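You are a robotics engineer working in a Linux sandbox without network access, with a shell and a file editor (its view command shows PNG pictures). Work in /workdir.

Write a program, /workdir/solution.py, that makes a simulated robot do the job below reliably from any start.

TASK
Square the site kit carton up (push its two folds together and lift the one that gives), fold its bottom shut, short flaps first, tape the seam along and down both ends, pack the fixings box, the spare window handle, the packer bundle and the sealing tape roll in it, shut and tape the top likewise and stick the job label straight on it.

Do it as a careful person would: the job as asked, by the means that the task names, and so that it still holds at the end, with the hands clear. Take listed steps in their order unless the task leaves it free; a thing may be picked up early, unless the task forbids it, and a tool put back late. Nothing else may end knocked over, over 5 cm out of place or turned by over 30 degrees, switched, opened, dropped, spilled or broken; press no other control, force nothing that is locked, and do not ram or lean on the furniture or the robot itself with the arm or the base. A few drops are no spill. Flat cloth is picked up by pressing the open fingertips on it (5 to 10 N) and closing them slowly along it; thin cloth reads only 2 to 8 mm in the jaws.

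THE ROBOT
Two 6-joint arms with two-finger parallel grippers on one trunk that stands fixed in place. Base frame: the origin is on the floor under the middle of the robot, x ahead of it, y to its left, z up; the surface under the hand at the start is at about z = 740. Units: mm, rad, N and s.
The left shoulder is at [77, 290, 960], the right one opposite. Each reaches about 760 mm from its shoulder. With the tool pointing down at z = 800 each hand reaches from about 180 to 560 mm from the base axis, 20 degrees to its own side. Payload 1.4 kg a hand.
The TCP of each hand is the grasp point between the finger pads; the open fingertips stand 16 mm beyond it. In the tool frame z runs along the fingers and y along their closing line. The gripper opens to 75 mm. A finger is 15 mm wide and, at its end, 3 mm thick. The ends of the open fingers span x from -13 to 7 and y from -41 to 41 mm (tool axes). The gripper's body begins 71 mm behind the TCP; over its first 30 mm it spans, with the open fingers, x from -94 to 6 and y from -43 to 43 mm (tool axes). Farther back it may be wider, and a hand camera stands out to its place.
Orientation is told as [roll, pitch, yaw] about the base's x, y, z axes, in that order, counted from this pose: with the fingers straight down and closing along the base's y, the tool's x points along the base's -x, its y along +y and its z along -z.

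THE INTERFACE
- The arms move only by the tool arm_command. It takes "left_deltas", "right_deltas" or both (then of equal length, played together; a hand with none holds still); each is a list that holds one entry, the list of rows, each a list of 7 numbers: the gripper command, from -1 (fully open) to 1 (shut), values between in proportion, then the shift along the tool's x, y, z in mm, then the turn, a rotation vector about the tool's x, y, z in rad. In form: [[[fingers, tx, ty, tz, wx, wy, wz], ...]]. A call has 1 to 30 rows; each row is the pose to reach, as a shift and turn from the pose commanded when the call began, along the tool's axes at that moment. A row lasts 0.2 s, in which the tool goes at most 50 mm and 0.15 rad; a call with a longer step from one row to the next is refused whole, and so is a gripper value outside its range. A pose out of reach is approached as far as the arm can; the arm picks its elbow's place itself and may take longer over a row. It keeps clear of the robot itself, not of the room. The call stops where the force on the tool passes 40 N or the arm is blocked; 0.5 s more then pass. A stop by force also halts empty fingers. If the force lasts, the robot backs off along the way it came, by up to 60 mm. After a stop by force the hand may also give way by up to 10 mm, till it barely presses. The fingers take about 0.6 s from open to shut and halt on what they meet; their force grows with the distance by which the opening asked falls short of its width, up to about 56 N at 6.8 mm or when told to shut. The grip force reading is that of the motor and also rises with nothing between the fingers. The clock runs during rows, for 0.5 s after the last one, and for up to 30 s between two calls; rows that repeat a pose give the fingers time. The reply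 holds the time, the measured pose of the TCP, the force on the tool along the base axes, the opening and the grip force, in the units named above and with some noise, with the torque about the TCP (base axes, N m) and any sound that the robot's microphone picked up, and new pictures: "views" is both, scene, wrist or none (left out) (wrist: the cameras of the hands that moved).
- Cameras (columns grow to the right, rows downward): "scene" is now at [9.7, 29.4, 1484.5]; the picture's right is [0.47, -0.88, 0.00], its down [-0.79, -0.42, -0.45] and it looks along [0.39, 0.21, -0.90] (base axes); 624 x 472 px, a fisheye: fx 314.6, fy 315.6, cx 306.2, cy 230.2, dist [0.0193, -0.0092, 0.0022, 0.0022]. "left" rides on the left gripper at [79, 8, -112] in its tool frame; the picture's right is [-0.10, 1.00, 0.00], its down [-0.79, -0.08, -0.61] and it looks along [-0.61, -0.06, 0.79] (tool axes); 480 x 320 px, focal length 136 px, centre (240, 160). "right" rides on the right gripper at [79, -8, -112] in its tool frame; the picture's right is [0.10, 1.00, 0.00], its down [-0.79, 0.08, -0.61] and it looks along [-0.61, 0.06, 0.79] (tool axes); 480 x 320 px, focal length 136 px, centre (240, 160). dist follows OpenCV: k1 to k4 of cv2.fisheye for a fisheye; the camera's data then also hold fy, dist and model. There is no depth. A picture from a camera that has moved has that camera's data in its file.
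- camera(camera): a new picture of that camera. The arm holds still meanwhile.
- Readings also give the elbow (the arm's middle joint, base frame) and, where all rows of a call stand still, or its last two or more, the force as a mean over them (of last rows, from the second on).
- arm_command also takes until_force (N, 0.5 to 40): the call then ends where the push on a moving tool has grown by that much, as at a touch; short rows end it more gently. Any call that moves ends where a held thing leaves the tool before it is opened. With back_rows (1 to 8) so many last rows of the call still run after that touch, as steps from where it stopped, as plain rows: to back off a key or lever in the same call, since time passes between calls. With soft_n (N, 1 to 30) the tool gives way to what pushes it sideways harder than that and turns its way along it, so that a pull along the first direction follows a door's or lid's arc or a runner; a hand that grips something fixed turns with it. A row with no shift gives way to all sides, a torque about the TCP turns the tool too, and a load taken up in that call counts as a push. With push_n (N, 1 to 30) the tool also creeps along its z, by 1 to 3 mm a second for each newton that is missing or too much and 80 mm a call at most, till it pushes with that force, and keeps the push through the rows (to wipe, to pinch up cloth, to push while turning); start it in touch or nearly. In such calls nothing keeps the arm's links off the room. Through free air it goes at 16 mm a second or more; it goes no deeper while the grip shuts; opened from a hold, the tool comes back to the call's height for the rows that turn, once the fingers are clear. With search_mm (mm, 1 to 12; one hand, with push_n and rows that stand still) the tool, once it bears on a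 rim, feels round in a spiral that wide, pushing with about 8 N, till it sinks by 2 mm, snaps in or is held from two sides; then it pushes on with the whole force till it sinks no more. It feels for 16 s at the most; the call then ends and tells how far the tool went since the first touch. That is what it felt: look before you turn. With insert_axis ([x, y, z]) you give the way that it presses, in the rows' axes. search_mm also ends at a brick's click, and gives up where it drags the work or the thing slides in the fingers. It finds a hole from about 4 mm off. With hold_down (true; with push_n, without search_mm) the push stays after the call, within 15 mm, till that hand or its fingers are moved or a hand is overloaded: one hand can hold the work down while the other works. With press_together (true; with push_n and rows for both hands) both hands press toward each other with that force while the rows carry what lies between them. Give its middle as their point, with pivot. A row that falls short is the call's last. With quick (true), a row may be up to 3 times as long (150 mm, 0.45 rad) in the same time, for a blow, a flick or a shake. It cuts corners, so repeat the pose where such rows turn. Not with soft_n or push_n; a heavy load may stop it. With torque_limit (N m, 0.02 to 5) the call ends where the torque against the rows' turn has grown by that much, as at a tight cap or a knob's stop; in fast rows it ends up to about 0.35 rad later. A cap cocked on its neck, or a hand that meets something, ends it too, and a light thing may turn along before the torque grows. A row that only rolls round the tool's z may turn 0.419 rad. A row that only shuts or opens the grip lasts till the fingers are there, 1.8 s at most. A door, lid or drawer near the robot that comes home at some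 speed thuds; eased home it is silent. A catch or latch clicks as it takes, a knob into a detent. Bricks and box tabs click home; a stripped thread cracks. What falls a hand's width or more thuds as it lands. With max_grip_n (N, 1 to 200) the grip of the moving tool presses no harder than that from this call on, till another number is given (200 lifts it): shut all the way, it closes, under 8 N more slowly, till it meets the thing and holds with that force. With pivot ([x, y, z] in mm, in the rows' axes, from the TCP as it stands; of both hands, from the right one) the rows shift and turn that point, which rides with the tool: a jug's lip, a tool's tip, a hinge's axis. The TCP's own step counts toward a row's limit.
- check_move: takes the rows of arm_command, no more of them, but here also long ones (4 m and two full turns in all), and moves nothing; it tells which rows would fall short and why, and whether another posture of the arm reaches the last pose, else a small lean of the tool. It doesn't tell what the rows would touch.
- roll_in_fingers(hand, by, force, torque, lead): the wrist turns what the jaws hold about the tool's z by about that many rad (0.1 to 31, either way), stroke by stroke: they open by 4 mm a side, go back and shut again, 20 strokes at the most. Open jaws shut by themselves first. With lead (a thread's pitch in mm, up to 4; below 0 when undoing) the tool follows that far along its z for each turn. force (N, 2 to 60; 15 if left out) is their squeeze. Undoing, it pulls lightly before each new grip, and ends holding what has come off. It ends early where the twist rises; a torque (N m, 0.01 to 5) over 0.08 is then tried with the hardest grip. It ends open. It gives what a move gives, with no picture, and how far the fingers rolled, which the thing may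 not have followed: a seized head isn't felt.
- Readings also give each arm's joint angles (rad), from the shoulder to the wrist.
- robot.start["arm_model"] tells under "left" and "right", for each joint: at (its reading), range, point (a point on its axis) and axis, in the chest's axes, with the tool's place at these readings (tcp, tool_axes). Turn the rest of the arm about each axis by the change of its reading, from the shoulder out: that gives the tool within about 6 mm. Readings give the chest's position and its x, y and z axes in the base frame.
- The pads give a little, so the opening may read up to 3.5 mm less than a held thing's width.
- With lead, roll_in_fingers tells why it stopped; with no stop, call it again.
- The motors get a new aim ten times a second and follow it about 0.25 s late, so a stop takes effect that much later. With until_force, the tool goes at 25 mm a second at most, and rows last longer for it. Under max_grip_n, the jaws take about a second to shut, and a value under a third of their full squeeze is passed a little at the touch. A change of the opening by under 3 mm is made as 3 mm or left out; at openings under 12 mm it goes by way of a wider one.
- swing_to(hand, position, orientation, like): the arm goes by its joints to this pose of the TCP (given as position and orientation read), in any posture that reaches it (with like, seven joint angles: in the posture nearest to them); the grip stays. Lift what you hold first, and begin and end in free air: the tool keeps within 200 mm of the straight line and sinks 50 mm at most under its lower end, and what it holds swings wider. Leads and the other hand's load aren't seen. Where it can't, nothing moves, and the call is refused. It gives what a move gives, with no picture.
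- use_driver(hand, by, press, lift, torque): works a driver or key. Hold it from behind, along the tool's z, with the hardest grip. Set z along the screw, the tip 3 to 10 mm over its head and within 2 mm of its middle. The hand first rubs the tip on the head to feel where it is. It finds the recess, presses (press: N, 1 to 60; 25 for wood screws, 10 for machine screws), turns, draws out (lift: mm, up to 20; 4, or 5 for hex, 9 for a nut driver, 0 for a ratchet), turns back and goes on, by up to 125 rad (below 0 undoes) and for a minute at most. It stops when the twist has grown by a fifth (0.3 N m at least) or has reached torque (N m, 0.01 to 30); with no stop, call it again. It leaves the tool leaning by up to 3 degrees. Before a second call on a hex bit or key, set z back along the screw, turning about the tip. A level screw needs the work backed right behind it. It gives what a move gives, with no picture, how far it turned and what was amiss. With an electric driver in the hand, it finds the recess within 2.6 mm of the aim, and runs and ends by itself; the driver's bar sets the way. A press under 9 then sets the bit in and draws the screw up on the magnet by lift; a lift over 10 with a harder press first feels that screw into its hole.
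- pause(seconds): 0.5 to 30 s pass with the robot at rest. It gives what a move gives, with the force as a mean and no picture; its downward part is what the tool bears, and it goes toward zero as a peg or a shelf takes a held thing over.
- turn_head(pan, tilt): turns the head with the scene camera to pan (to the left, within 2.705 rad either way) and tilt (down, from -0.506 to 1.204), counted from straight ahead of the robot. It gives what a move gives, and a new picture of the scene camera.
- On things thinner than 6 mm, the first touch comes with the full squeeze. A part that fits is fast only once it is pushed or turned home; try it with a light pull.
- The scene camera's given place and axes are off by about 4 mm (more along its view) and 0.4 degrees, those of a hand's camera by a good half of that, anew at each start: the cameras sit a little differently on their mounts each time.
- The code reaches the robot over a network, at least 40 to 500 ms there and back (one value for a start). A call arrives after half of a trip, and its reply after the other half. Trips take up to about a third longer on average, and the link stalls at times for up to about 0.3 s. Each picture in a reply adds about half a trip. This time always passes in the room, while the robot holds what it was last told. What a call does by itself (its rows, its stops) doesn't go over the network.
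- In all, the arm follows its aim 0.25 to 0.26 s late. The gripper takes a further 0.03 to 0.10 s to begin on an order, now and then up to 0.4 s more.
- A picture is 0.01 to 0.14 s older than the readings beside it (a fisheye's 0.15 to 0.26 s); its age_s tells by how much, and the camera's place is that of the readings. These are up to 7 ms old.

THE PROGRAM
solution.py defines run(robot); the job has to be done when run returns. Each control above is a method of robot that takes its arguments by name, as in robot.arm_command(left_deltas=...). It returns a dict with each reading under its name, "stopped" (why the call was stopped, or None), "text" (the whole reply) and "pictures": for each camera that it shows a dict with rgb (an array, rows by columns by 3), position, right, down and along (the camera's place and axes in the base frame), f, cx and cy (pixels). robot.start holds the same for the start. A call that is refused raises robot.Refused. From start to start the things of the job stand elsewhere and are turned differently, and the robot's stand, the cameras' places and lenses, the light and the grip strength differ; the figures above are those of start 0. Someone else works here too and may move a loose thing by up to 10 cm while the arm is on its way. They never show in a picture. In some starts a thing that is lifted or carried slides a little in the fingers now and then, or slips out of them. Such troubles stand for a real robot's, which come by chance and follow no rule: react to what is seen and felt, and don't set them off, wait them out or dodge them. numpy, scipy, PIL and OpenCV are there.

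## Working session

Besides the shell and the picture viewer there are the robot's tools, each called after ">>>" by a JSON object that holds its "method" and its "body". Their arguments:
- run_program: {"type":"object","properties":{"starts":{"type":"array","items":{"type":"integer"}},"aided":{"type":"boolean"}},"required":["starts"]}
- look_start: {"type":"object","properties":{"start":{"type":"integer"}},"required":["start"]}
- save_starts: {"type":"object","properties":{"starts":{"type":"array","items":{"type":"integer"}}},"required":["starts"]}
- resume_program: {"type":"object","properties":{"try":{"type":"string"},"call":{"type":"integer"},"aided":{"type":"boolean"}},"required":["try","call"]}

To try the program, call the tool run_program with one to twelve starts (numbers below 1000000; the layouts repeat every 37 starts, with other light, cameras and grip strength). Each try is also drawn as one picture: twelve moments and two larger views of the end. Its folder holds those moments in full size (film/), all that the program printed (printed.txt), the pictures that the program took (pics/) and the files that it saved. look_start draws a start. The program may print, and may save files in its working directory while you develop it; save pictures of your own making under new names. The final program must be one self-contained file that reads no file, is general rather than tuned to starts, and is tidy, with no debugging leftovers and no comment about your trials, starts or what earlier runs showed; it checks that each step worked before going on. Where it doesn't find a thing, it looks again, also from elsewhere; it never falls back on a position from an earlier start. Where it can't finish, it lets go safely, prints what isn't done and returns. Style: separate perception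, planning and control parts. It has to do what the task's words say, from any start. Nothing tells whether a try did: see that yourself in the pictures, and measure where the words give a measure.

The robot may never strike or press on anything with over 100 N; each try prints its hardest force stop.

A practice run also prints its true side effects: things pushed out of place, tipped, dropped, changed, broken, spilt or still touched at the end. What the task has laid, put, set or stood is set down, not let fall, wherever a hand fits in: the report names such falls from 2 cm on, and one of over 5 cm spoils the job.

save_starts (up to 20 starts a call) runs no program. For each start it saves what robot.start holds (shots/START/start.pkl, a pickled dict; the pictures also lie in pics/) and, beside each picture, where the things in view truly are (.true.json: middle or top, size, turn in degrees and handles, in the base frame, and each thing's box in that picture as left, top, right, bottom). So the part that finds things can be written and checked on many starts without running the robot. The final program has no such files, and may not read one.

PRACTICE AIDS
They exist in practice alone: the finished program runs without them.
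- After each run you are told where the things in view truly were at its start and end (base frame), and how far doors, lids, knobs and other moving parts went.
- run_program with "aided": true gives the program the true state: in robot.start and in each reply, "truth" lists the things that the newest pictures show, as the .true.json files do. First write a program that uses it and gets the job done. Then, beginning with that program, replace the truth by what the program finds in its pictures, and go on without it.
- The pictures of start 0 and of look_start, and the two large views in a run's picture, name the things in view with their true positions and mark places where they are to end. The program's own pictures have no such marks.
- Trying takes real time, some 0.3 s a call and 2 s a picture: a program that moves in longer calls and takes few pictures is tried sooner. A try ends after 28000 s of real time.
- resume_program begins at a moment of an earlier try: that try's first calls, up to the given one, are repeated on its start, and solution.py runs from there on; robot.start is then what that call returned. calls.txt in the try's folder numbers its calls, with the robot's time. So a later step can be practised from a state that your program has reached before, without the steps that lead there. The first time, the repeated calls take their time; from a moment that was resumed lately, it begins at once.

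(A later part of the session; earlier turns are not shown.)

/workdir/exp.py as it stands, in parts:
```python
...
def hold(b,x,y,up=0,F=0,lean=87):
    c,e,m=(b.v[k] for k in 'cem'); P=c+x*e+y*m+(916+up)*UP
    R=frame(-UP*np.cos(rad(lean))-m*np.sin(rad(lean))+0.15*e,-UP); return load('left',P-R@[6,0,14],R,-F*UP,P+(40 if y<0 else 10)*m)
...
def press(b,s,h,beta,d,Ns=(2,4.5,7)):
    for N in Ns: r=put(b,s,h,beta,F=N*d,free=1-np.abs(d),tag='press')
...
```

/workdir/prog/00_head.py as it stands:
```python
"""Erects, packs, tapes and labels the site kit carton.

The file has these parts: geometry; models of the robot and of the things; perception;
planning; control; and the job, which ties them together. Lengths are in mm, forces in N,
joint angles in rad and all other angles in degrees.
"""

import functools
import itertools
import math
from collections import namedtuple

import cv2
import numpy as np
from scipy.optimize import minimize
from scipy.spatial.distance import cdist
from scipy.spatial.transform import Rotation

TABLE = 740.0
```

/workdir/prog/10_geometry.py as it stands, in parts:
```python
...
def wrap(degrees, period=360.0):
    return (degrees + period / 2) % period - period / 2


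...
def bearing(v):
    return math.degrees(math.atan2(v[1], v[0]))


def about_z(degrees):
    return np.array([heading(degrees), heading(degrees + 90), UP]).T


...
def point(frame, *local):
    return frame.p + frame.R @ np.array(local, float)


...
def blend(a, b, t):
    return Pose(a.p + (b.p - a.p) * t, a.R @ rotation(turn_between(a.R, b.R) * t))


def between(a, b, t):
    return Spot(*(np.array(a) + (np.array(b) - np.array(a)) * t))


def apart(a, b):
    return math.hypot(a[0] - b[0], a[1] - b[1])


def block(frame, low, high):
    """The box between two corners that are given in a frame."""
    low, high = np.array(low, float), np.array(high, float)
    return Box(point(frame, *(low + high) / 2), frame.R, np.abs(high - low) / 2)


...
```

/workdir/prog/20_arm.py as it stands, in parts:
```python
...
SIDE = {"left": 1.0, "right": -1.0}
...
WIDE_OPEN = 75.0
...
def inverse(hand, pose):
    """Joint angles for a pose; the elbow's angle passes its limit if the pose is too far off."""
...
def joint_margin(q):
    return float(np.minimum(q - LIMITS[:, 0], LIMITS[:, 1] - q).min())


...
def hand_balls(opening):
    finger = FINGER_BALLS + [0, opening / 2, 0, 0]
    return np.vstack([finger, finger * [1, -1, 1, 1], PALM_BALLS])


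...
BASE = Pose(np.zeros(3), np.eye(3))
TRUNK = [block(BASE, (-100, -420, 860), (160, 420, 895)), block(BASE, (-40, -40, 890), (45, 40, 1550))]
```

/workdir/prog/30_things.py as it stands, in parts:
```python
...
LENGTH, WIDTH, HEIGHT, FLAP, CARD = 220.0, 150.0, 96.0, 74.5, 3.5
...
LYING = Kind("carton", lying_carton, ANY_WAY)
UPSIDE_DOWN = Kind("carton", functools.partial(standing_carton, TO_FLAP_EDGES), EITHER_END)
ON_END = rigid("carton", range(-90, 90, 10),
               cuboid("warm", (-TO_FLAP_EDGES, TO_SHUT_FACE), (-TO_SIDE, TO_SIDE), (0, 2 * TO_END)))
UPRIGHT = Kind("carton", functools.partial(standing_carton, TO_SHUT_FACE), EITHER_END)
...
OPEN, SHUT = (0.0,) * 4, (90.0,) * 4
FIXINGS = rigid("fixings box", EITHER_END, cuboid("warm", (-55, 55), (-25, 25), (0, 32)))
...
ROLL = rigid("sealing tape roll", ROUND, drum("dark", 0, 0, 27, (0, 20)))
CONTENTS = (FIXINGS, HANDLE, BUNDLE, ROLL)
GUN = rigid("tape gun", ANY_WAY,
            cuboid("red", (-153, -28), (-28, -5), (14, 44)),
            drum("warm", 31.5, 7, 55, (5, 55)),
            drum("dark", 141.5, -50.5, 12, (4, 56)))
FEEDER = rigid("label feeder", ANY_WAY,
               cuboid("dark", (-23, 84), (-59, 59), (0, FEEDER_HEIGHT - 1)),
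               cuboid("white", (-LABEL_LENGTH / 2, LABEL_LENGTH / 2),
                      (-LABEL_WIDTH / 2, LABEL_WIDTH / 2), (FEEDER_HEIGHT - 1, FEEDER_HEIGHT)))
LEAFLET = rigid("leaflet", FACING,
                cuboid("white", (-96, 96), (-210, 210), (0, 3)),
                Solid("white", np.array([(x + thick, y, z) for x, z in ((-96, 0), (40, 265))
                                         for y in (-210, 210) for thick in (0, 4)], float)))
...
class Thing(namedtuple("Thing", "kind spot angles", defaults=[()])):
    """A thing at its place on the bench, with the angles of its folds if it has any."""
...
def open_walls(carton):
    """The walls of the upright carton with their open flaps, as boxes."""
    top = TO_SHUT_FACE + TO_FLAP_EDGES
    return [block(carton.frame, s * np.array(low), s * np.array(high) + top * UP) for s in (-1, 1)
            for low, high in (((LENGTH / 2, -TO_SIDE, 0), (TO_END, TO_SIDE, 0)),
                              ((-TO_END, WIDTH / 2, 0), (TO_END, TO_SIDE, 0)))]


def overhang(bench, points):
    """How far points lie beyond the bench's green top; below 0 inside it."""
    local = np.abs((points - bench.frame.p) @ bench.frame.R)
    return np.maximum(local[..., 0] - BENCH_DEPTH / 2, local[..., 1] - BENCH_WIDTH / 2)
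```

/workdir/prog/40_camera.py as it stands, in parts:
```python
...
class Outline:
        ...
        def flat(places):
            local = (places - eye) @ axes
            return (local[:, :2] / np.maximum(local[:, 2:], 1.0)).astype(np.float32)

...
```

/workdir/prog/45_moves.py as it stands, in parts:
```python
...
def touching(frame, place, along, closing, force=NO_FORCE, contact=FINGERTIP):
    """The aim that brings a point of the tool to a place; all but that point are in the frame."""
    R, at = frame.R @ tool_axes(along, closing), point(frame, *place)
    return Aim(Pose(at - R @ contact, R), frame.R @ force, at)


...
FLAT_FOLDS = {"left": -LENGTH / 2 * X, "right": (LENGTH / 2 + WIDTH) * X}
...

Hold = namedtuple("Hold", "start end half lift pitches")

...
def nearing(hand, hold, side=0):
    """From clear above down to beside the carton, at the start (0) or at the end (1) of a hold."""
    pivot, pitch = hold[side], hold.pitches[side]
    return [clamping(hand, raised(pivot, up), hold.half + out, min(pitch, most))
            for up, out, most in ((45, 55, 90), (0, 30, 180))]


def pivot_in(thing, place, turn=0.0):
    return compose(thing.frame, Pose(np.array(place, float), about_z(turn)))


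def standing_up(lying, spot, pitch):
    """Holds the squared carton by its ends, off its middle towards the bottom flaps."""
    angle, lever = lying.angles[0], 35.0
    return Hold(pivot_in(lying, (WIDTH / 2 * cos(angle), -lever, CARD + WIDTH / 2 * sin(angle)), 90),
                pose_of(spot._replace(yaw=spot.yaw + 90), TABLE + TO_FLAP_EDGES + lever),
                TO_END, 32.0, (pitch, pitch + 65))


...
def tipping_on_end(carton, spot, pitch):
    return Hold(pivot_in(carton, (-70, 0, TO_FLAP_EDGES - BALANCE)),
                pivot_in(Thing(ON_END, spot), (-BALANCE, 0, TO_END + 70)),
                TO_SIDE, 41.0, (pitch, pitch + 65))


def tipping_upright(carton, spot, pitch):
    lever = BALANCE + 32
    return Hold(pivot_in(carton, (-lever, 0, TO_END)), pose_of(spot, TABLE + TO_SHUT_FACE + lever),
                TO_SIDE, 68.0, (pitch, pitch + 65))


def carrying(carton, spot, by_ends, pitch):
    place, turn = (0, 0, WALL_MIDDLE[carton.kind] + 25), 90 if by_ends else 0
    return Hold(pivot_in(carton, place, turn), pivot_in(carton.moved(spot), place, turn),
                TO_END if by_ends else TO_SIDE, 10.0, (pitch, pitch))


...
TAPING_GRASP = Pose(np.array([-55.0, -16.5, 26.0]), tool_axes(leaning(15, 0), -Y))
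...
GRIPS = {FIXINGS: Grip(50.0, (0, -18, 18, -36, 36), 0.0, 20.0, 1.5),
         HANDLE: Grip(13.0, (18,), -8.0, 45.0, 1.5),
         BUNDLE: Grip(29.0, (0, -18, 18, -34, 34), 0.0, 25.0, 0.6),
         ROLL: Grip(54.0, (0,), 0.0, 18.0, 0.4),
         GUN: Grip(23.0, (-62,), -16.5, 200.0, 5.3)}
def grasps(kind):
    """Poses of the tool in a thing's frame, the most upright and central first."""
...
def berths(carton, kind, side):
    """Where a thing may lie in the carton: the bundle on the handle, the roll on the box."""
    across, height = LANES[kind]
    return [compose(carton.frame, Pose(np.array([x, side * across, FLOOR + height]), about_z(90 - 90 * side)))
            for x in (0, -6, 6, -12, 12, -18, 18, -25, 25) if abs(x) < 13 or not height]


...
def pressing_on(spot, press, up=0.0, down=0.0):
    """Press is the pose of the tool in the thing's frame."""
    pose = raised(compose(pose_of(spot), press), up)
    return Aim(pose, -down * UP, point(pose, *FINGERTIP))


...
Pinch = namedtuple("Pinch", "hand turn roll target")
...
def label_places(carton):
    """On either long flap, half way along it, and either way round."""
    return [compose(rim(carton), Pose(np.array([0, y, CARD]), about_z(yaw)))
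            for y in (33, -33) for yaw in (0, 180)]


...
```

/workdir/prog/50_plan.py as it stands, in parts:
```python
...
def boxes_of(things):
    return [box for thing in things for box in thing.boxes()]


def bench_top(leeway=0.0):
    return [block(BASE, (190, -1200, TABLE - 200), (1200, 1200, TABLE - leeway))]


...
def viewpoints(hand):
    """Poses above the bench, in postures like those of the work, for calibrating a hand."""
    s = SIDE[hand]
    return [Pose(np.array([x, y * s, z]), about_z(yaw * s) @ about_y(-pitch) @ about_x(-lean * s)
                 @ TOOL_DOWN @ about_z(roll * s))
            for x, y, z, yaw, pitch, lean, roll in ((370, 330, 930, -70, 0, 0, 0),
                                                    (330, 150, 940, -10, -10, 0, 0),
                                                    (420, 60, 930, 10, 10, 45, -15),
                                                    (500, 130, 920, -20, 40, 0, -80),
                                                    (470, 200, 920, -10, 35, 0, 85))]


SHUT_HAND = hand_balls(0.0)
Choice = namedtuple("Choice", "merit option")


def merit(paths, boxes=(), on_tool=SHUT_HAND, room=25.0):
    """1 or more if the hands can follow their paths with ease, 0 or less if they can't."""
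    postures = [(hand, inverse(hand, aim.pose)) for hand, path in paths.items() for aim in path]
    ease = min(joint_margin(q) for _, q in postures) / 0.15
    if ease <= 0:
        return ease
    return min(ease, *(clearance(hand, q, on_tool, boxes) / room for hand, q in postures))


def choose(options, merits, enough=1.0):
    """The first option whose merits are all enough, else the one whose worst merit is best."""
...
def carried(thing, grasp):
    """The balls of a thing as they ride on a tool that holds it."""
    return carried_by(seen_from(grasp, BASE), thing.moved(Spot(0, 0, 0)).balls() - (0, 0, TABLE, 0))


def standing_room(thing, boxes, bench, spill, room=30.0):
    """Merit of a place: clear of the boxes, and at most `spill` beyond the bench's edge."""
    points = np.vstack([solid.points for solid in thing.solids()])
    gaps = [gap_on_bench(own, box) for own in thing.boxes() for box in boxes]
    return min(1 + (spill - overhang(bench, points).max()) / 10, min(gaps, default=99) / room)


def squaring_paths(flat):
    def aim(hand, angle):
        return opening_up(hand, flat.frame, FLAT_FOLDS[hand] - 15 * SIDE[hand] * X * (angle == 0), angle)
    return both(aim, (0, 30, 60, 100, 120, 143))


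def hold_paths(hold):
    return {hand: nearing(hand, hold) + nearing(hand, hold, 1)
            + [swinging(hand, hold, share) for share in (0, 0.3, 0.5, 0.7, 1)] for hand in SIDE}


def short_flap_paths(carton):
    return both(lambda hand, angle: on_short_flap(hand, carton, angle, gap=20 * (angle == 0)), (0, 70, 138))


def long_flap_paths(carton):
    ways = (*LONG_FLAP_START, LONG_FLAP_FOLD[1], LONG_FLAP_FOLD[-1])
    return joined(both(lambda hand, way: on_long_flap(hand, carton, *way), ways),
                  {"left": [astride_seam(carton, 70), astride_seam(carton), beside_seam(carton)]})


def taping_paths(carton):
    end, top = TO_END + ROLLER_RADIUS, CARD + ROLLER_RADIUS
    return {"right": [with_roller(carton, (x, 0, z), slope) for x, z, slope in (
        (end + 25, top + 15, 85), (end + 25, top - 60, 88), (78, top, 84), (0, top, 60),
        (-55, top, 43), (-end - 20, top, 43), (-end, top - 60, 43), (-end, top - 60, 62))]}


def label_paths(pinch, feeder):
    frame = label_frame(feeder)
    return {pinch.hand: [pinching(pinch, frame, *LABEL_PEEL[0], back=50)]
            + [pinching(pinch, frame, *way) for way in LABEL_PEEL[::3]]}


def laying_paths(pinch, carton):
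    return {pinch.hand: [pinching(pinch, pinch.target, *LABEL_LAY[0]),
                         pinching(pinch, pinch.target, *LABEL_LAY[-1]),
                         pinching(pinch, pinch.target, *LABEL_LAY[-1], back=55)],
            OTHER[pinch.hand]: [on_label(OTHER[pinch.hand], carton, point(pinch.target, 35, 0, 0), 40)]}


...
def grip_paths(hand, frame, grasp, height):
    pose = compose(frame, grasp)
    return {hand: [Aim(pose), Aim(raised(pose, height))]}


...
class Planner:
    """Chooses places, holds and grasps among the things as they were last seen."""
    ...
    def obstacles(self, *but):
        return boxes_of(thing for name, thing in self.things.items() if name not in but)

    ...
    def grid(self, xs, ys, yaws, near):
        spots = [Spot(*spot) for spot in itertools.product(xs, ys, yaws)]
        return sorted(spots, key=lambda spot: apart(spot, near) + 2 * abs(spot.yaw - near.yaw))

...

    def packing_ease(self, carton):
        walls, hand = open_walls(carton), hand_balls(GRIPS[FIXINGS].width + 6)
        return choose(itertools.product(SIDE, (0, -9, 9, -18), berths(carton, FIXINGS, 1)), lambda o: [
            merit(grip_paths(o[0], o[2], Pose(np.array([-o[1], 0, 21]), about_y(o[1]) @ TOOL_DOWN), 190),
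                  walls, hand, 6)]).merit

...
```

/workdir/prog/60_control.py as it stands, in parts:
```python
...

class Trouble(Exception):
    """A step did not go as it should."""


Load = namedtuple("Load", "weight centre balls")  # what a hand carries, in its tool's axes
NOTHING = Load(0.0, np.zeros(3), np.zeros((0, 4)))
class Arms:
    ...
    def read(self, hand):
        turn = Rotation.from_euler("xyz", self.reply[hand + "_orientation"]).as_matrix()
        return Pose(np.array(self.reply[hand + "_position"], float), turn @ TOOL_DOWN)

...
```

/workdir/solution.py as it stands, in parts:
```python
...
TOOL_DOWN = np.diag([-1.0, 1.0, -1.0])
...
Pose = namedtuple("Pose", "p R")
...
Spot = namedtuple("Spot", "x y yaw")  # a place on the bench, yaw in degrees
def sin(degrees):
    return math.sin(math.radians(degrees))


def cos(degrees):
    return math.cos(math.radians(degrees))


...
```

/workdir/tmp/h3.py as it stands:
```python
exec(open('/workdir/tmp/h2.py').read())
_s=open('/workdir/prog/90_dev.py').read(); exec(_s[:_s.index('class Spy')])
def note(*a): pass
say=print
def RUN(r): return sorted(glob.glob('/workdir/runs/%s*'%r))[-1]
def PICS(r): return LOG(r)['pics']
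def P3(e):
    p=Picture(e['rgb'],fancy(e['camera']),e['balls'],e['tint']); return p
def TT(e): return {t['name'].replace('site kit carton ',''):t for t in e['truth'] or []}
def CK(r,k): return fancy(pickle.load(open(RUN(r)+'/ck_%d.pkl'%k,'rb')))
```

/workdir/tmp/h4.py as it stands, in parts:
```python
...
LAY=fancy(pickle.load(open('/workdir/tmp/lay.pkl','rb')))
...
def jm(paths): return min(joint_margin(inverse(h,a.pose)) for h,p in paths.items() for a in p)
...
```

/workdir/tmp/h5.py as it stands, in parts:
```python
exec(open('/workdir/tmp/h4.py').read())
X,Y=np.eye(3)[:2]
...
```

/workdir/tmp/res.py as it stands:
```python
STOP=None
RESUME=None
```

View /workdir/tmp/m.png

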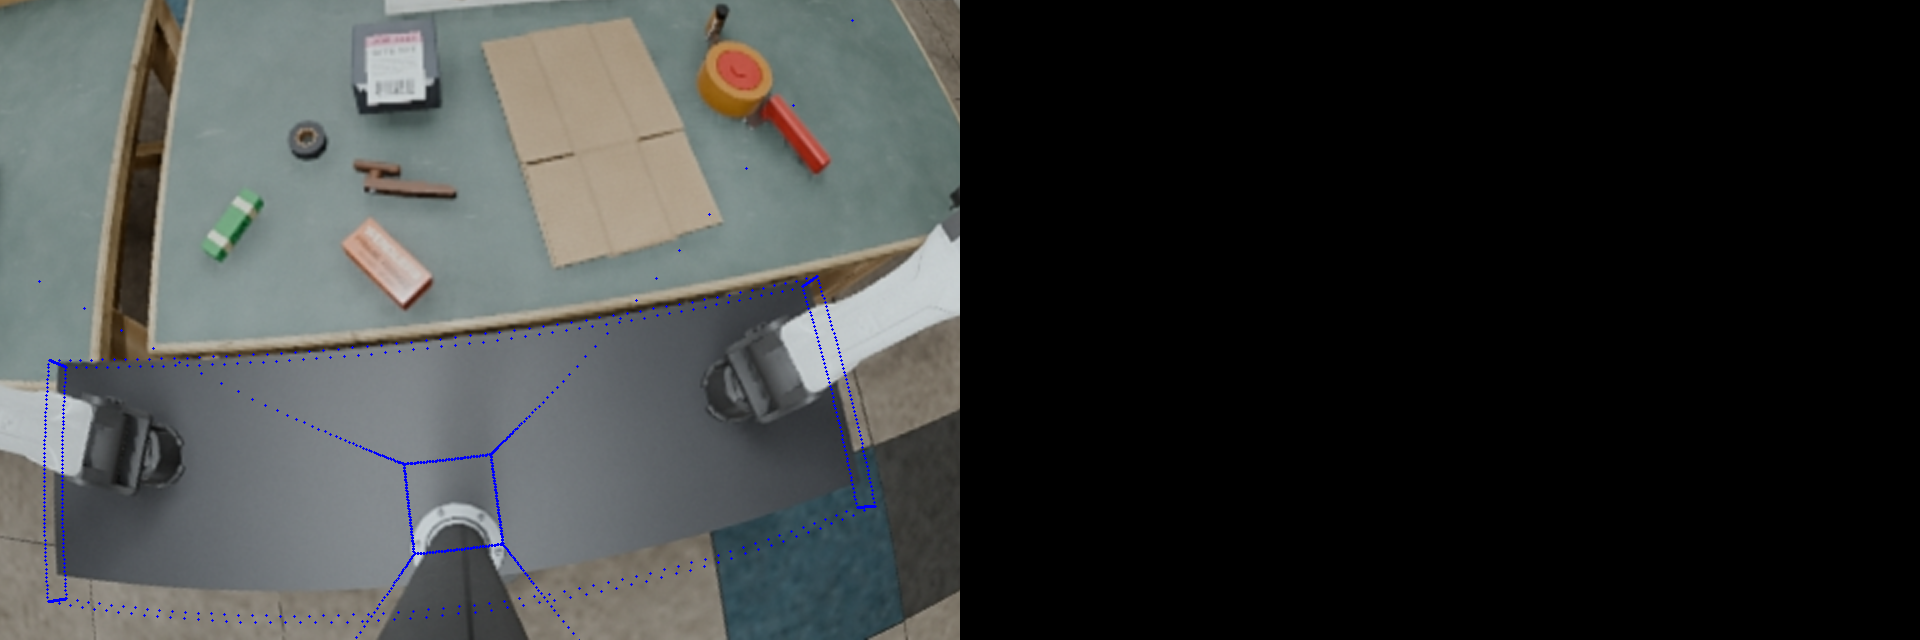

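```bash
cd /workdir && python3 - <<'E'
def sub(f,a,b):
    s=open(f).read(); assert a in s,(f,a); open(f,'w').write(s.replace(a,b))
sub('prog/20_arm.py','TRUNK = [block(BASE, (-100, -420, 860), (160, 420, 895)), block(BASE, (-40, -40, 890), (45, 40, 1550))]','TRUNK = [block(BASE, (-80, -420, 860), (160, 420, 895)),\n         block(BASE, (-80, -38, 890), (-4, 38, 1550))]')
sub('prog/45_moves.py','''    s = SIDE[hand]
    return touching(pivot, s * half * Y,''','''    """The hand that is further out has its tool pitched less, and the nearer one more."""
    s = SIDE[hand]
    pitch += 0.7 * s * bearing(pivot.R[:, 0])
    return touching(pivot, s * half * Y,''')
f='prog/50_plan.py'; s=open(f).read(); a=s.index('    def packing_ease')
s=s[:a]+'''    def spot_for(self, thing, merits, spots):
        """Where the thing is now if that will do, else the first of the spots that suits well."""
        here = choose([thing], merits)
        if here.merit >= 0.6:
            return thing.spot
        return max(here, choose((thing.moved(spot) for spot in spots), merits),
                   key=lambda choice: choice.merit).option_or("no place suits the " + thing.kind.name).spot

    def carton_spots(self, yaws, near):
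        xs = [x for x in range(330, 520, 15) if x >= self.front + 85][:7]
        return self.grid(xs, range(-200, 181, 20), yaws, near)

    def squaring_spot(self, flat, press=None):
        boxes = self.fixed()

        def merits(flat):
            ends = np.array([point(flat.frame, *FLAT_FOLDS[hand] - 25 * SIDE[hand] * X) for hand in SIDE])
            yield -overhang(self.bench, ends).max() / 10
            yield merit(squaring_paths(flat), boxes, room=15)
            yield standing_room(flat._replace(angles=(125.0,)), boxes, self.bench, 60, 10)
            if flat.spot != here.spot:
                yield self.drag(here, flat.spot).merit
            yield self.stand_up(flat._replace(angles=(90.0,))).merit

        here = flat
        xs = [x for x in range(330, 520, 20) if x >= self.front + 85][:6]
        yaw = flat.spot.yaw
        yaws = [yaw + wrap(wanted - yaw) for wanted in (-70, -80, -90, -100)]
        return self.spot_for(flat, merits, self.grid(xs, range(-220, -19, 25), yaws, flat.spot))

    def drag(self, thing, spot):
        """Which hand presses where, and with its tool how turned, to slide the flat carton."""
        way = [between(thing.spot, spot, share) for share in np.linspace(0, 1, 6)]
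        boxes = self.fixed()
        now = standing_room(thing, boxes, self.bench, 70, 10)
        free = min(standing_room(thing.moved(step), boxes, self.bench, 70, 10) for step in way[1:])
        if free < min(now, 1) - 0.1:
            return Choice(0.0, None)
        presses = ((hand, Pose(np.array([x, y, 2 * CARD + 16]), about_z(turn) @ TOOL_DOWN))
                   for y in (0, -40, 40, -75) for x in (75, 30, 120, -15, 165, -55)
                   for turn in range(0, 360, 45) for hand in ("right", "left"))
        return choose(presses, lambda press: [merit(
            {press[0]: [pressing_on(step, press[1], up) for step, up in ((way[0], 45), (way[2], 0), (way[-1], 45))]},
            boxes, hand_balls(WIDE_OPEN))])

    def stand_up(self, lying):
        boxes = self.fixed()

        def merits(option):
            carton = Thing(UPSIDE_DOWN, option[0], OPEN)
            yield merit(hold_paths(standing_up(lying, *option)), boxes, room=15)
            yield merit(short_flap_paths(carton), boxes)
            yield standing_room(carton, boxes, self.bench, 15)

        start = choose((35, 50, 20), lambda pitch: [
            merit({hand: nearing(hand, standing_up(lying, lying.spot, pitch)) for hand in SIDE}, boxes, room=15)])
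        spots = self.carton_spots((-55, -68), Spot(390, -50, -55))[:120] if start.option else []
        return choose(((spot, start.option) for spot in spots), merits)

    def carry(self, carton, spot):
        """A hold that takes the standing carton to a spot, or else a part of the way."""
        boxes = self.fixed()

        def merits(option):
            yield merit(hold_paths(carrying(carton, *option)), boxes, room=15)
            for share in (0.3, 0.6, 1):
                yield standing_room(carton.moved(between(carton.spot, option[0], share)),
                                    boxes, self.bench, 45, 10)

        return choose(((between(carton.spot, spot, share), by_ends, pitch) for share in (1, 0.5)
                       for by_ends in (False, True) for pitch in (60, 75, 45, 90, 30)), merits)

    def taping_spot(self, carton):
        boxes = self.fixed()
        no_gun = self.obstacles("carton", GUN.name, *(kind.name for kind in CONTENTS))
        gun = np.vstack([carried(self.things[GUN.name], TAPING_GRASP), hand_balls(GRIPS[GUN].width)])

        def merits(carton):
            yield 1 + (12 - abs(carton.spot.yaw + 22)) / 10
            yield merit(long_flap_paths(carton), boxes)
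            if carton.kind is UPRIGHT:
                yield merit(short_flap_paths(carton), boxes)
            yield merit(taping_paths(carton), no_gun, gun)
            yield standing_room(carton, boxes, self.bench, 30)

        return self.spot_for(carton, merits, self.carton_spots((-15, -22, -30), carton.spot))

    def packing_merits(self, carton):
        walls, boxes = open_walls(carton), self.fixed()
        yield standing_room(carton, boxes, self.bench, 40)
        for kind in (ROLL, FIXINGS):
            hand = hand_balls(GRIPS[kind].width + 6)
            yield choose(itertools.product(itertools.islice(grasps(kind), 50), berths(carton, kind, 1)),
                         lambda o: [merit(grip_paths("left", o[1], o[0], TABLE + 195 - o[1].p[2]),
                                          walls, hand, 6)]).merit

    def packing_spot(self, carton):
        return self.spot_for(carton, self.packing_merits, self.carton_spots((-15, -25, -35), carton.spot))

    def tip_on_end(self, carton):
        boxes = self.fixed()

        def merits(option):
            on_end = Thing(ON_END, option[0])
            yield merit(hold_paths(tipping_on_end(carton, *option)), boxes, room=15)
            yield standing_room(on_end, boxes, self.bench, 70)
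            yield self.tip_upright(on_end, option[0]).merit

        spots = self.carton_spots((0, -12), Spot(390, carton.spot.y / 2, 0))[:60]
        return choose(((spot, pitch) for spot in spots for pitch in (40, 25)), merits)

    def tip_upright(self, carton, near):
        boxes = self.fixed()

        def merits(option):
            yield merit(hold_paths(tipping_upright(carton, *option)), boxes, room=15)
            yield standing_room(Thing(UPRIGHT, option[0], OPEN), boxes, self.bench, 40)

        spots = self.carton_spots((0, -12, -25), near)[:60]
        return choose(((spot, pitch) for spot in spots for pitch in (40, 25)), merits)

    def labelling(self, carton):
        feeder, fixed = self.things[FEEDER.name], self.fixed()
        around = boxes_of([carton, self.things[LEAFLET.name]]) + bench_top(8)

        def merits(pinch):
            yield merit(laying_paths(pinch, carton), fixed, room=15)
            yield merit(label_paths(pinch, feeder), around, hand_balls(30), 15)

        return choose((Pinch(hand, turn, roll, target)
                       for turn in (0, -15, 15, -30, 30, -45, 45, -60, 60) for hand in SIDE
                       for roll in (1, -1) for target in label_places(carton)), merits)

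    def labelling_spot(self, carton):
        def merits(carton):
            yield standing_room(carton, self.fixed(), self.bench, 40, 15)
            yield self.labelling(carton).merit

        return self.spot_for(carton, merits, self.carton_spots((-25, 0), carton.spot)[::3])
'''
s=s.replace('''Choice = namedtuple("Choice", "merit option")
''','''

class Choice(namedtuple("Choice", "merit option")):
    def option_or(self, complaint):
        if self.option is None:
            raise Trouble(complaint)
        return self.option
''').replace('for by_ends in (False, True) for pitch','for by_ends in (False, True) for pitch')
open(f,'w').write(s)
sub('prog/60_control.py','''class Trouble(Exception):
    """A step did not go as it should."""


''','')
sub('prog/00_head.py','TABLE = 740.0\n','''TABLE = 740.0


class Trouble(Exception):
    """A step did not go as it should."""
''')
E
cat > tmp/a.py <<'E'
exec(open('/workdir/tmp/h4.py').read())
S=lambda s:'(%d,%d,%d)'%tuple(s)
def moved(P,c,s):
    o=''
    for k in range(3):
        if c.spot==s: break
        m=P.carry(c,s); o+=' c%.1f'%m.merit
        if not m.option: break
        c=c.moved(m.option[0]) if apart(m.option[0],s)>1e-3 or abs(m.option[0].yaw-s.yaw)>1e-3 else c.moved(s)
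    return c.moved(s),o+(S(s) if o else ' =')
for n in range(int(sys.argv[1]),37,2):
    L=LAY[n]; P=Planner(L['bench'],L['things']); t=time.time(); o=''
    try:
        c=L['things']['carton']; s=P.squaring_spot(c); o+=S(c.spot)+(' =' if s==c.spot else ' drag'+S(s))
        m=P.stand_up(Thing(LYING,s,(90.,))); o+=' up%.1f'%m.merit+S(m.option[0]); c=Thing(UPSIDE_DOWN,m.option[0],OPEN)
        c,x=moved(P,c,P.taping_spot(c)); o+=x
        m=P.tip_on_end(c); o+=' end%.1f'%m.merit+S(m.option[0]); e=Thing(ON_END,m.option[0]); s=P.packing_spot(Thing(UPRIGHT,c.spot,OPEN))
        m=P.tip_upright(e,s); o+=' right%.1f'%m.merit; c=Thing(UPRIGHT,m.option[0],OPEN); o+=S(c.spot)
        c,x=moved(P,c,P.packing_spot(c)); o+=' P'+x
        c,x=moved(P,c,P.taping_spot(c)); o+=' W'+x; c=c._replace(angles=SHUT)
        c,x=moved(P,c,P.labelling_spot(c)); o+=' L'+x; m=P.labelling(c); o+='%.1f %s %d'%(m.merit,m.option[0][0],m.option[1])
    except Exception as e: o+=' !'+repr(e)[:50]
    print(n,'f%d'%P.front,o,'%.0fs'%(time.time()-t),flush=True)
E
timeout 570 python3 tmp/a.py 0 > tmp/o1 2>&1 & timeout 570 python3 tmp/a.py 1 > tmp/o2 2>&1; wait; sort -n tmp/o1 tmp/o2
```

```text
0 f259 (485,-177,-76) drag(450,-170,-80) up1.1(360,-20,-68) c0.0(405,-20,-15) !TypeError("'NoneType' object is not subscriptable" 1s
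1 f207 (479,-70,-103) drag(410,-70,-100) up1.1(360,-20,-68) c0.0(375,-160,-30) !TypeError("'NoneType' object is not subscriptable" 3s
2 f258 (486,-289,-106) drag(430,-220,-100) up1.1(360,-20,-68) c0.0(405,-20,-15) !TypeError("'NoneType' object is not subscriptable" 2s
3 f313 (454,-34,-91) = up0.2(405,40,-68) c1.9 c1.4(420,20,-22) !TypeError("'NoneType' object is not subscriptable" 15s
4 f257 (526,-118,-83) drag(450,-145,-80) up1.1(375,0,-68) c1.3 c2.1(420,0,-22) !TypeError("'NoneType' object is not subscriptable" 2s
5 f221 (381,-247,-77) drag(410,-220,-80) up1.1(360,-20,-68) c0.0(375,-120,-15) !TypeError("'NoneType' object is not subscriptable" 3s
6 f308 (554,-196,-104) drag(470,-195,-100) up0.7(405,40,-68) c2.1 c1.4(420,20,-22) !TypeError("'NoneType' object is not subscriptable" 18s
7 f314 (443,-242,26) drag(410,-220,-80) up0.2(420,40,-68) c1.4 c0.9(435,40,-22) !TypeError("'NoneType' object is not subscriptable" 30s
8 f264 (400,-276,-66) drag(350,-220,-90) up0.4(360,-40,-68) c0.0(375,-180,-22) !TypeError("'NoneType' object is not subscriptable" 6s
9 f262 (539,-182,-129) drag(410,-170,-90) up1.2(375,0,-68) c0.8 c2.1(420,-40,-22) !TypeError("'NoneType' object is not subscriptable" 3s
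10 f312 (487,-148,-85) drag(490,-120,-90) up0.2(405,0,-68) c0.9 c1.9(420,0,-22) !TypeError("'NoneType' object is not subscriptable" 24s
11 f362  !Trouble('no place suits the carton') 14s
12 f265 (463,-283,-80) drag(450,-220,-80) up1.0(375,0,-68) c0.0(390,-100,-22) !TypeError("'NoneType' object is not subscriptable" 2s
13 f366  !Trouble('no place suits the carton') 6s
14 f208 (391,-208,-88) = up1.2(360,-20,-68) c0.0(405,-80,-22) !TypeError("'NoneType' object is not subscriptable" 2s
15 f366  !Trouble('no place suits the carton') 9s
16 f264 (445,-276,-68) drag(430,-220,-80) up1.1(375,0,-68) c0.9 c2.1(420,-20,-22) !TypeError("'NoneType' object is not subscriptable" 2s
17 f368  !Trouble('no place suits the carton') 8s
18 f259 (396,-163,-91) = up1.2(360,-20,-68) c0.0(405,-20,-15) !TypeError("'NoneType' object is not subscriptable" 1s
19 f212 (477,-127,-83) drag(410,-70,-80) up1.2(360,-20,-68) c0.0(405,-20,-15) !TypeError("'NoneType' object is not subscriptable" 2s
20 f218 (429,-150,-91) drag(390,-120,-90) up1.2(360,-20,-68) c0.0(405,-20,-15) !TypeError("'NoneType' object is not subscriptable" 3s
21 f214 (422,-63,-80) = up1.2(360,-20,-68) c0.0(405,-20,-15) !TypeError("'NoneType' object is not subscriptable" 1s
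22 f308 (443,-271,-71) drag(410,-220,-90) up0.6(405,20,-68) c1.7 c1.9(420,20,-22) !TypeError("'NoneType' object is not subscriptable" 28s
23 f259 (426,-236,-99) = up1.2(375,0,-68) c0.0(405,-80,-22) !TypeError("'NoneType' object is not subscriptable" 2s
24 f266 (509,-178,-79) drag(470,-170,-80) up1.0(375,0,-68) c0.9 c2.1(420,-20,-22) !TypeError("'NoneType' object is not subscriptable" 2s
25 f260 (430,-225,-90) = up1.1(360,-20,-68) c0.0(405,-80,-22) !TypeError("'NoneType' object is not subscriptable" 1s
26 f212 (350,-250,-87) drag(370,-220,-90) up1.2(360,-20,-68) c0.0(390,-100,-22) !TypeError("'NoneType' object is not subscriptable" 2s
27 f257 (430,-275,-90) = up1.1(375,0,-68) c0.0(390,-100,-15) !TypeError("'NoneType' object is not subscriptable" 2s
28 f260 (464,-210,-128) drag(390,-220,-100) up1.3(375,0,-68) c0.0(390,-100,-22) !TypeError("'NoneType' object is not subscriptable" 2s
29 f267 (410,-272,-107) drag(390,-220,-90) up1.2(375,0,-68) c0.0(375,-120,-15) !TypeError("'NoneType' object is not subscriptable" 3s
30 f310 (545,-92,-116) drag(510,-95,-90) up0.6(405,40,-68) c2.1 c1.4(420,20,-22) !TypeError("'NoneType' object is not subscriptable" 34s
31 f219 (391,-266,6) drag(350,-20,-90) up0.2(330,0,-68) c0.0(390,-120,-22) !TypeError("'NoneType' object is not subscriptable" 4s
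32 f314 (482,-271,-89) drag(450,-220,-90) up0.2(420,40,-68) c1.4 c0.9(435,40,-22) !TypeError("'NoneType' object is not subscriptable" 31s
33 f364  !Trouble('no place suits the carton') 13s
34 f317 (517,-206,-98) drag(470,-195,-99) up0.2(420,40,-68) c0.9 c2.1(435,-60,-22) !TypeError("'NoneType' object is not subscriptable" 16s
35 f209 (471,-229,-84) drag(430,-170,-80) up1.2(360,-20,-68) c0.0(405,-80,-22) !TypeError("'NoneType' object is not subscriptable" 2s
36 f314 (429,-73,-75) drag(430,-70,-80) up0.2(420,40,-68) c2.0 c0.9(420,-40,-30) !TypeError("'NoneType' object is not subscriptable" 29s
```

```bash
cd /workdir && python3 - <<'E'
import re
def sub(f,a,b):
    s=open(f).read(); assert a in s,(f,a); open(f,'w').write(s.replace(a,b))
f='prog/45_moves.py'; s=open(f).read()
a=s.index('Hold = namedtuple'); b=s.index('def pivot_in')
s=s[:a]+'''Hold = namedtuple("Hold", "start end half lift sweep pitches", defaults=[0.0, None])
SWEEP = 60.0  # how far the tools pitch along with a carton that swings


def clamping(hand, pivot, half, pitch, squeeze=0.0, bear=0.0):
    s = SIDE[hand]
    return touching(pivot, s * half * Y, (cos(pitch), -0.85 * s, -sin(pitch)), Y, (0, -s * squeeze, bear))


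def swinging(hand, hold, share, squeeze=0.0, weight=0.0):
    """The aim at a share of the way from lifting the carton to setting it down."""
    top = hold.end.p[2] + hold.lift
    pivot = blend(hold.start, hold.end, np.interp(share, (0.1, 0.75), (0, 1)))
    pivot.p[2] = np.interp(share, (0, 0.5 if hold.sweep else 0.15, 0.75, 1),
                           (hold.start.p[2], top, top, hold.end.p[2]))
    pitch = hold.pitches[hand] + np.interp(share, (0.1, 0.7), (0, hold.sweep))
    return clamping(hand, pivot, hold.half, pitch, squeeze,
                    np.interp(share, (0, 0.1, 0.9, 1), (0, weight / 2, weight / 2, -1)))


def beside(hand, hold, at_end=False):
    """A fingertip's width from the carton, before the hold or after it."""
    return clamping(hand, hold[at_end], hold.half + 28, hold.pitches[hand] + at_end * hold.sweep)


'''+s[b:]
s=s.replace(', spot, pitch):',', spot):').replace('(pitch, pitch + 65))','SWEEP)').replace('by_ends, pitch):','by_ends):').replace('10.0, (pitch, pitch))','10.0)')
open(f,'w').write(s)
sub('prog/50_plan.py','''def hold_paths(hold):
    return {hand: nearing(hand, hold) + nearing(hand, hold, 1)
            + [swinging(hand, hold, share) for share in (0, 0.3, 0.5, 0.7, 1)] for hand in SIDE}
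''','''def hold_path(hand, hold):
    return ([swinging(hand, hold, share) for share in (0.7, 0, 0.5, 1)]
            + [beside(hand, hold), beside(hand, hold, True)])


def fit_hold(hold, boxes):
    """The hold with the pitch that suits each hand best."""
    def merits(hand):
        return lambda pitch: [merit({hand: hold_path(hand, hold._replace(pitches={hand: pitch}))},
                                    boxes, room=15)]

    pitches = {}
    for hand in SIDE:
        tried = (45, 30, 60, 15, 75) if hold.sweep else (65, 50, 80, 35, 95, 20, 110)
        pitches[hand] = choose(tried, merits(hand))
        if pitches[hand].option is None:
            return Choice(0.0, None)
    return Choice(min(choice.merit for choice in pitches.values()),
                  hold._replace(pitches={hand: choice.option for hand, choice in pitches.items()}))
''')
sub('prog/50_plan.py','''    postures = [(hand, inverse(hand, aim.pose)) for hand, path in paths.items() for aim in path]
    ease = min(joint_margin(q) for _, q in postures) / 0.15
    if ease <= 0:
        return ease
''','''    postures, ease = [], math.inf
    for hand, path in paths.items():
        for aim in path:
            postures.append((hand, inverse(hand, aim.pose)))
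            ease = min(ease, joint_margin(postures[-1][1]) / 0.15)
            if ease <= 0:
                return ease
''')
E
cat > tmp/a.py <<'E'
exec(open('/workdir/tmp/h4.py').read())
def fh(hold):
    return min(max(jm({h:hold_path(h,hold._replace(pitches={h:p}))}) for p in ((45,30,60,15,75) if hold.sweep else (65,50,80,35,95,20,110))) for h in SIDE)
ys=range(120,-201,-80)
def table(name,fs):
    print(name)
    for x in (500,460,420,380,340): print('  %d '%x+' | '.join(' '.join('%3d'%(100*max(-.99,f(x,y))) for y in ys) for f in fs))
table('standup from F(450,-150,-90) to yaw -90,-75,-60',[lambda x,y,a=a:fh(standing_up(Thing(LYING,Spot(450,-150,-90),(90.,)),Spot(x,y,a))) for a in (-90,-75,-60)])
table('standup from F(x,y,yaw -105,-90,-70) to (420,0,-80)',[lambda x,y,a=a:fh(standing_up(Thing(LYING,Spot(x,y,a),(90.,)),Spot(420,0,-80))) for a in (-105,-90,-70)])
table('squaring F(x,y,yaw -105,-90,-70)',[lambda x,y,a=a:jm(squaring_paths(Thing(LYING,Spot(x,y,a),(2.,)))) for a in (-105,-90,-70)])
table('shorts inv -90,-75,-60',[lambda x,y,a=a:jm(short_flap_paths(Thing(UPSIDE_DOWN,Spot(x,y,a),OPEN))) for a in (-90,-75,-60)])
table('carry long walls from yaw -75,-60 to -22; ends -80 to -50',[lambda x,y,a=a,b=b,e=e:fh(carrying(Thing(UPSIDE_DOWN,Spot(x,y,a),OPEN),Spot(x,y,b),e)) for a,b,e in ((-75,-22,0),(-60,-22,0),(-80,-50,1))])
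table('on end from W(450,-20,-22) to yaw 0,-12; upright from (420,0,0) to yaw -22',[lambda x,y,a=a:fh(tipping_on_end(Thing(UPSIDE_DOWN,Spot(450,-20,-22),SHUT),Spot(x,y,a))) for a in (0,-12)]+[lambda x,y:fh(tipping_upright(Thing(ON_END,Spot(420,0,0)),Spot(x,y,-22)))])
table('long flaps+hold inv yaw -15,-25; upright -25',[lambda x,y,a=a,k=k:jm(long_flap_paths(Thing(k,Spot(x,y,a),OPEN))) for k,a in ((UPSIDE_DOWN,-15),(UPSIDE_DOWN,-25),(UPRIGHT,-25))])
E
python3 tmp/a.py
```

```text
standup from F(450,-150,-90) to yaw -90,-75,-60
  500   5  24  19  12   5 | -21  11   4 -24 -37 | -61 -55 -54 -58 -67
  460  18  38  33  15  12 |  12  12  12  10 -30 | -42 -36 -35 -39 -49
  420  28  43  43  24  12 |  22  17  12  12   0 | -23   3  -8 -36 -49
  380  35  43  43  30  12 |  41  32  18  12   9 |  12  12  12  -2 -27
  340  39  44  43  34  14 |  43  43  27  12  12 |  12  12  12  10  -9
standup from F(x,y,yaw -105,-90,-70) to (420,0,-80)
  500  30  30  29  29  27 |  28  27  26  25  35 |  38  38  40  24  19
  460  30  25  13  14  24 |  29  28  27  26  29 |  22  22  34  22  20
  420  30  12  -1  -1  11 |  30  26  22  27  26 |  17  18  21  22  21
  380  26   0 -13 -13   0 |  28  11   6  12  27 |  15  10  21  24  22
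  340  19  -9 -15 -13  -5 |  17  -2  -9  -1  28 |   2  -3   9  25  23
squaring F(x,y,yaw -105,-90,-70)
  500 -90 -65 -54 -47 -45 | -77 -46   1  50  35 | -58 -36 -35 -41 -52
  460 -78 -46 -34 -27 -25 | -66 -34  38  63  50 | -47  10  13 -22 -34
  420 -67 -39  -8  20  42 | -55 -22  46  66  60 | -37  47  45  38  15
  380 -57 -23  14  39  62 | -46  14  51  66  67 | -28  48  36  30  31
  340 -48  -4  27  53  66 | -37  22  52  66  73 | -20  32  19  16  17
shorts inv -90,-75,-60
  500 -29  12  17 -32 -55 | -31  36  43 -22 -46 | -36  14  51  17 -40
  460   4  24  39   5 -41 |   4  59  56  40 -32 | -22  56  65  51 -28
  420  11  31  49  40 -28 |  40  62  65  54 -20 |  36  75  73  61  12
  380  14  36  56  52  13 |  39  63  72  63  38 |  59  81  78  68  45
  340  15  39  61  61  43 |  35  62  77  70  53 |  51  72  79  74  56
carry long walls from yaw -75,-60 to -22; ends -80 to -50
  500 -97 -98 -99 -99 -99 | -68 -59 -49 -44 -50 |  45  33  25 -24 -51
  460 -78 -78 -80 -82 -85 | -51 -39 -28 -23 -31 |  55  47  42  14 -43
  420 -62 -59 -60 -61 -64 | -48 -28  23  28  26 |  47  54  42  22 -33
  380 -59 -49 -44 -39 -43 | -29   6  39  28  34 |  49  43  44  28 -14
  340 -60 -49 -29   3 -23 |  -9   6  24  22  33 |  40  37  35  35  -5
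on end from W(450,-20,-22) to yaw 0,-12; upright from (420,0,0) to yaw -22
  500  12  12  12   8 -12 |   8  24  22   0 -31 | -24 -20 -22 -30 -44
  460  12  12  12  12   0 |  22  24  24  16  10 |  -7  -7  -7  -7 -27
  420  24  24  14  12  10 |  31  32  24  24  12 |  -2   9  15  -7  -7
  380  24  24  24  12  12 |  32  32  24  24  12 |  11  23  23  23  -7
  340  32  24  24  13  12 |  32  32  32  24  12 |  22  23  23  23  23
long flaps+hold inv yaw -15,-25; upright -25
  500 -22  -4 -21 -30 -51 | -42 -40 -44 -53 -66 | -34 -33 -36 -45 -60
  460  11  35  51  27 -42 | -37 -21 -25 -34 -49 |  -4  15   8 -26 -42
  420  26  50  61  51 -33 |  -4  16  31  12 -32 |  19  40  55  39 -24
  380  36  57  65  63 -26 |  11  32  51  57  -2 |  34  56  58  45  39
  340  43  58  64  56 -21 |  21  45  58  54  27 |  44  65  49  33  26
```

```bash
cd /workdir; ls; wc -l prog/*.py; cat build.sh
```

```text
__pycache__
build.sh
dry.py
exp.py
exp_gunpick.py
exp_sq.py
exp_tape1.py
exp_tape2.py
exp_tape3.py
exp_turn.py
mk.sh
mont.py
pics
prog
runs
sheet.py
shots
solution.py
src
start0
tmp
tools_mont.py
tools_tab.py
   25 prog/00_head.py
  150 prog/10_geometry.py
  149 prog/20_arm.py
  138 prog/30_things.py
  349 prog/40_camera.py
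  223 prog/45_moves.py
  381 prog/50_plan.py
  191 prog/60_control.py
   49 prog/70_job.py
   59 prog/90_dev.py
   13 prog/95_exp.py
 1727 total
#!/bin/sh
# build.sh final | build.sh dev [STOP [RUN CK]]
if [ "$1" = final ]; then cat prog/[0-8]*.py > solution.py; exit; fi
python3 - "$@" <<'P' > tmp/res.py
import sys,glob,pickle
print('STOP=%s'%(sys.argv[2] if len(sys.argv)>2 else None))
if len(sys.argv)>4:
    r=sorted(glob.glob('runs/%s*'%sys.argv[3]))[-1]; b=open(r+'/ck_%s.pkl'%sys.argv[4],'rb').read()
    print('RESUME=%r'%b); print(r,'call',pickle.loads(b)['n'],file=sys.stderr)
else: print('RESUME=None')
P
cat prog/[0-9]*.py tmp/res.py > solution.py; python3 -m py_compile solution.py
```

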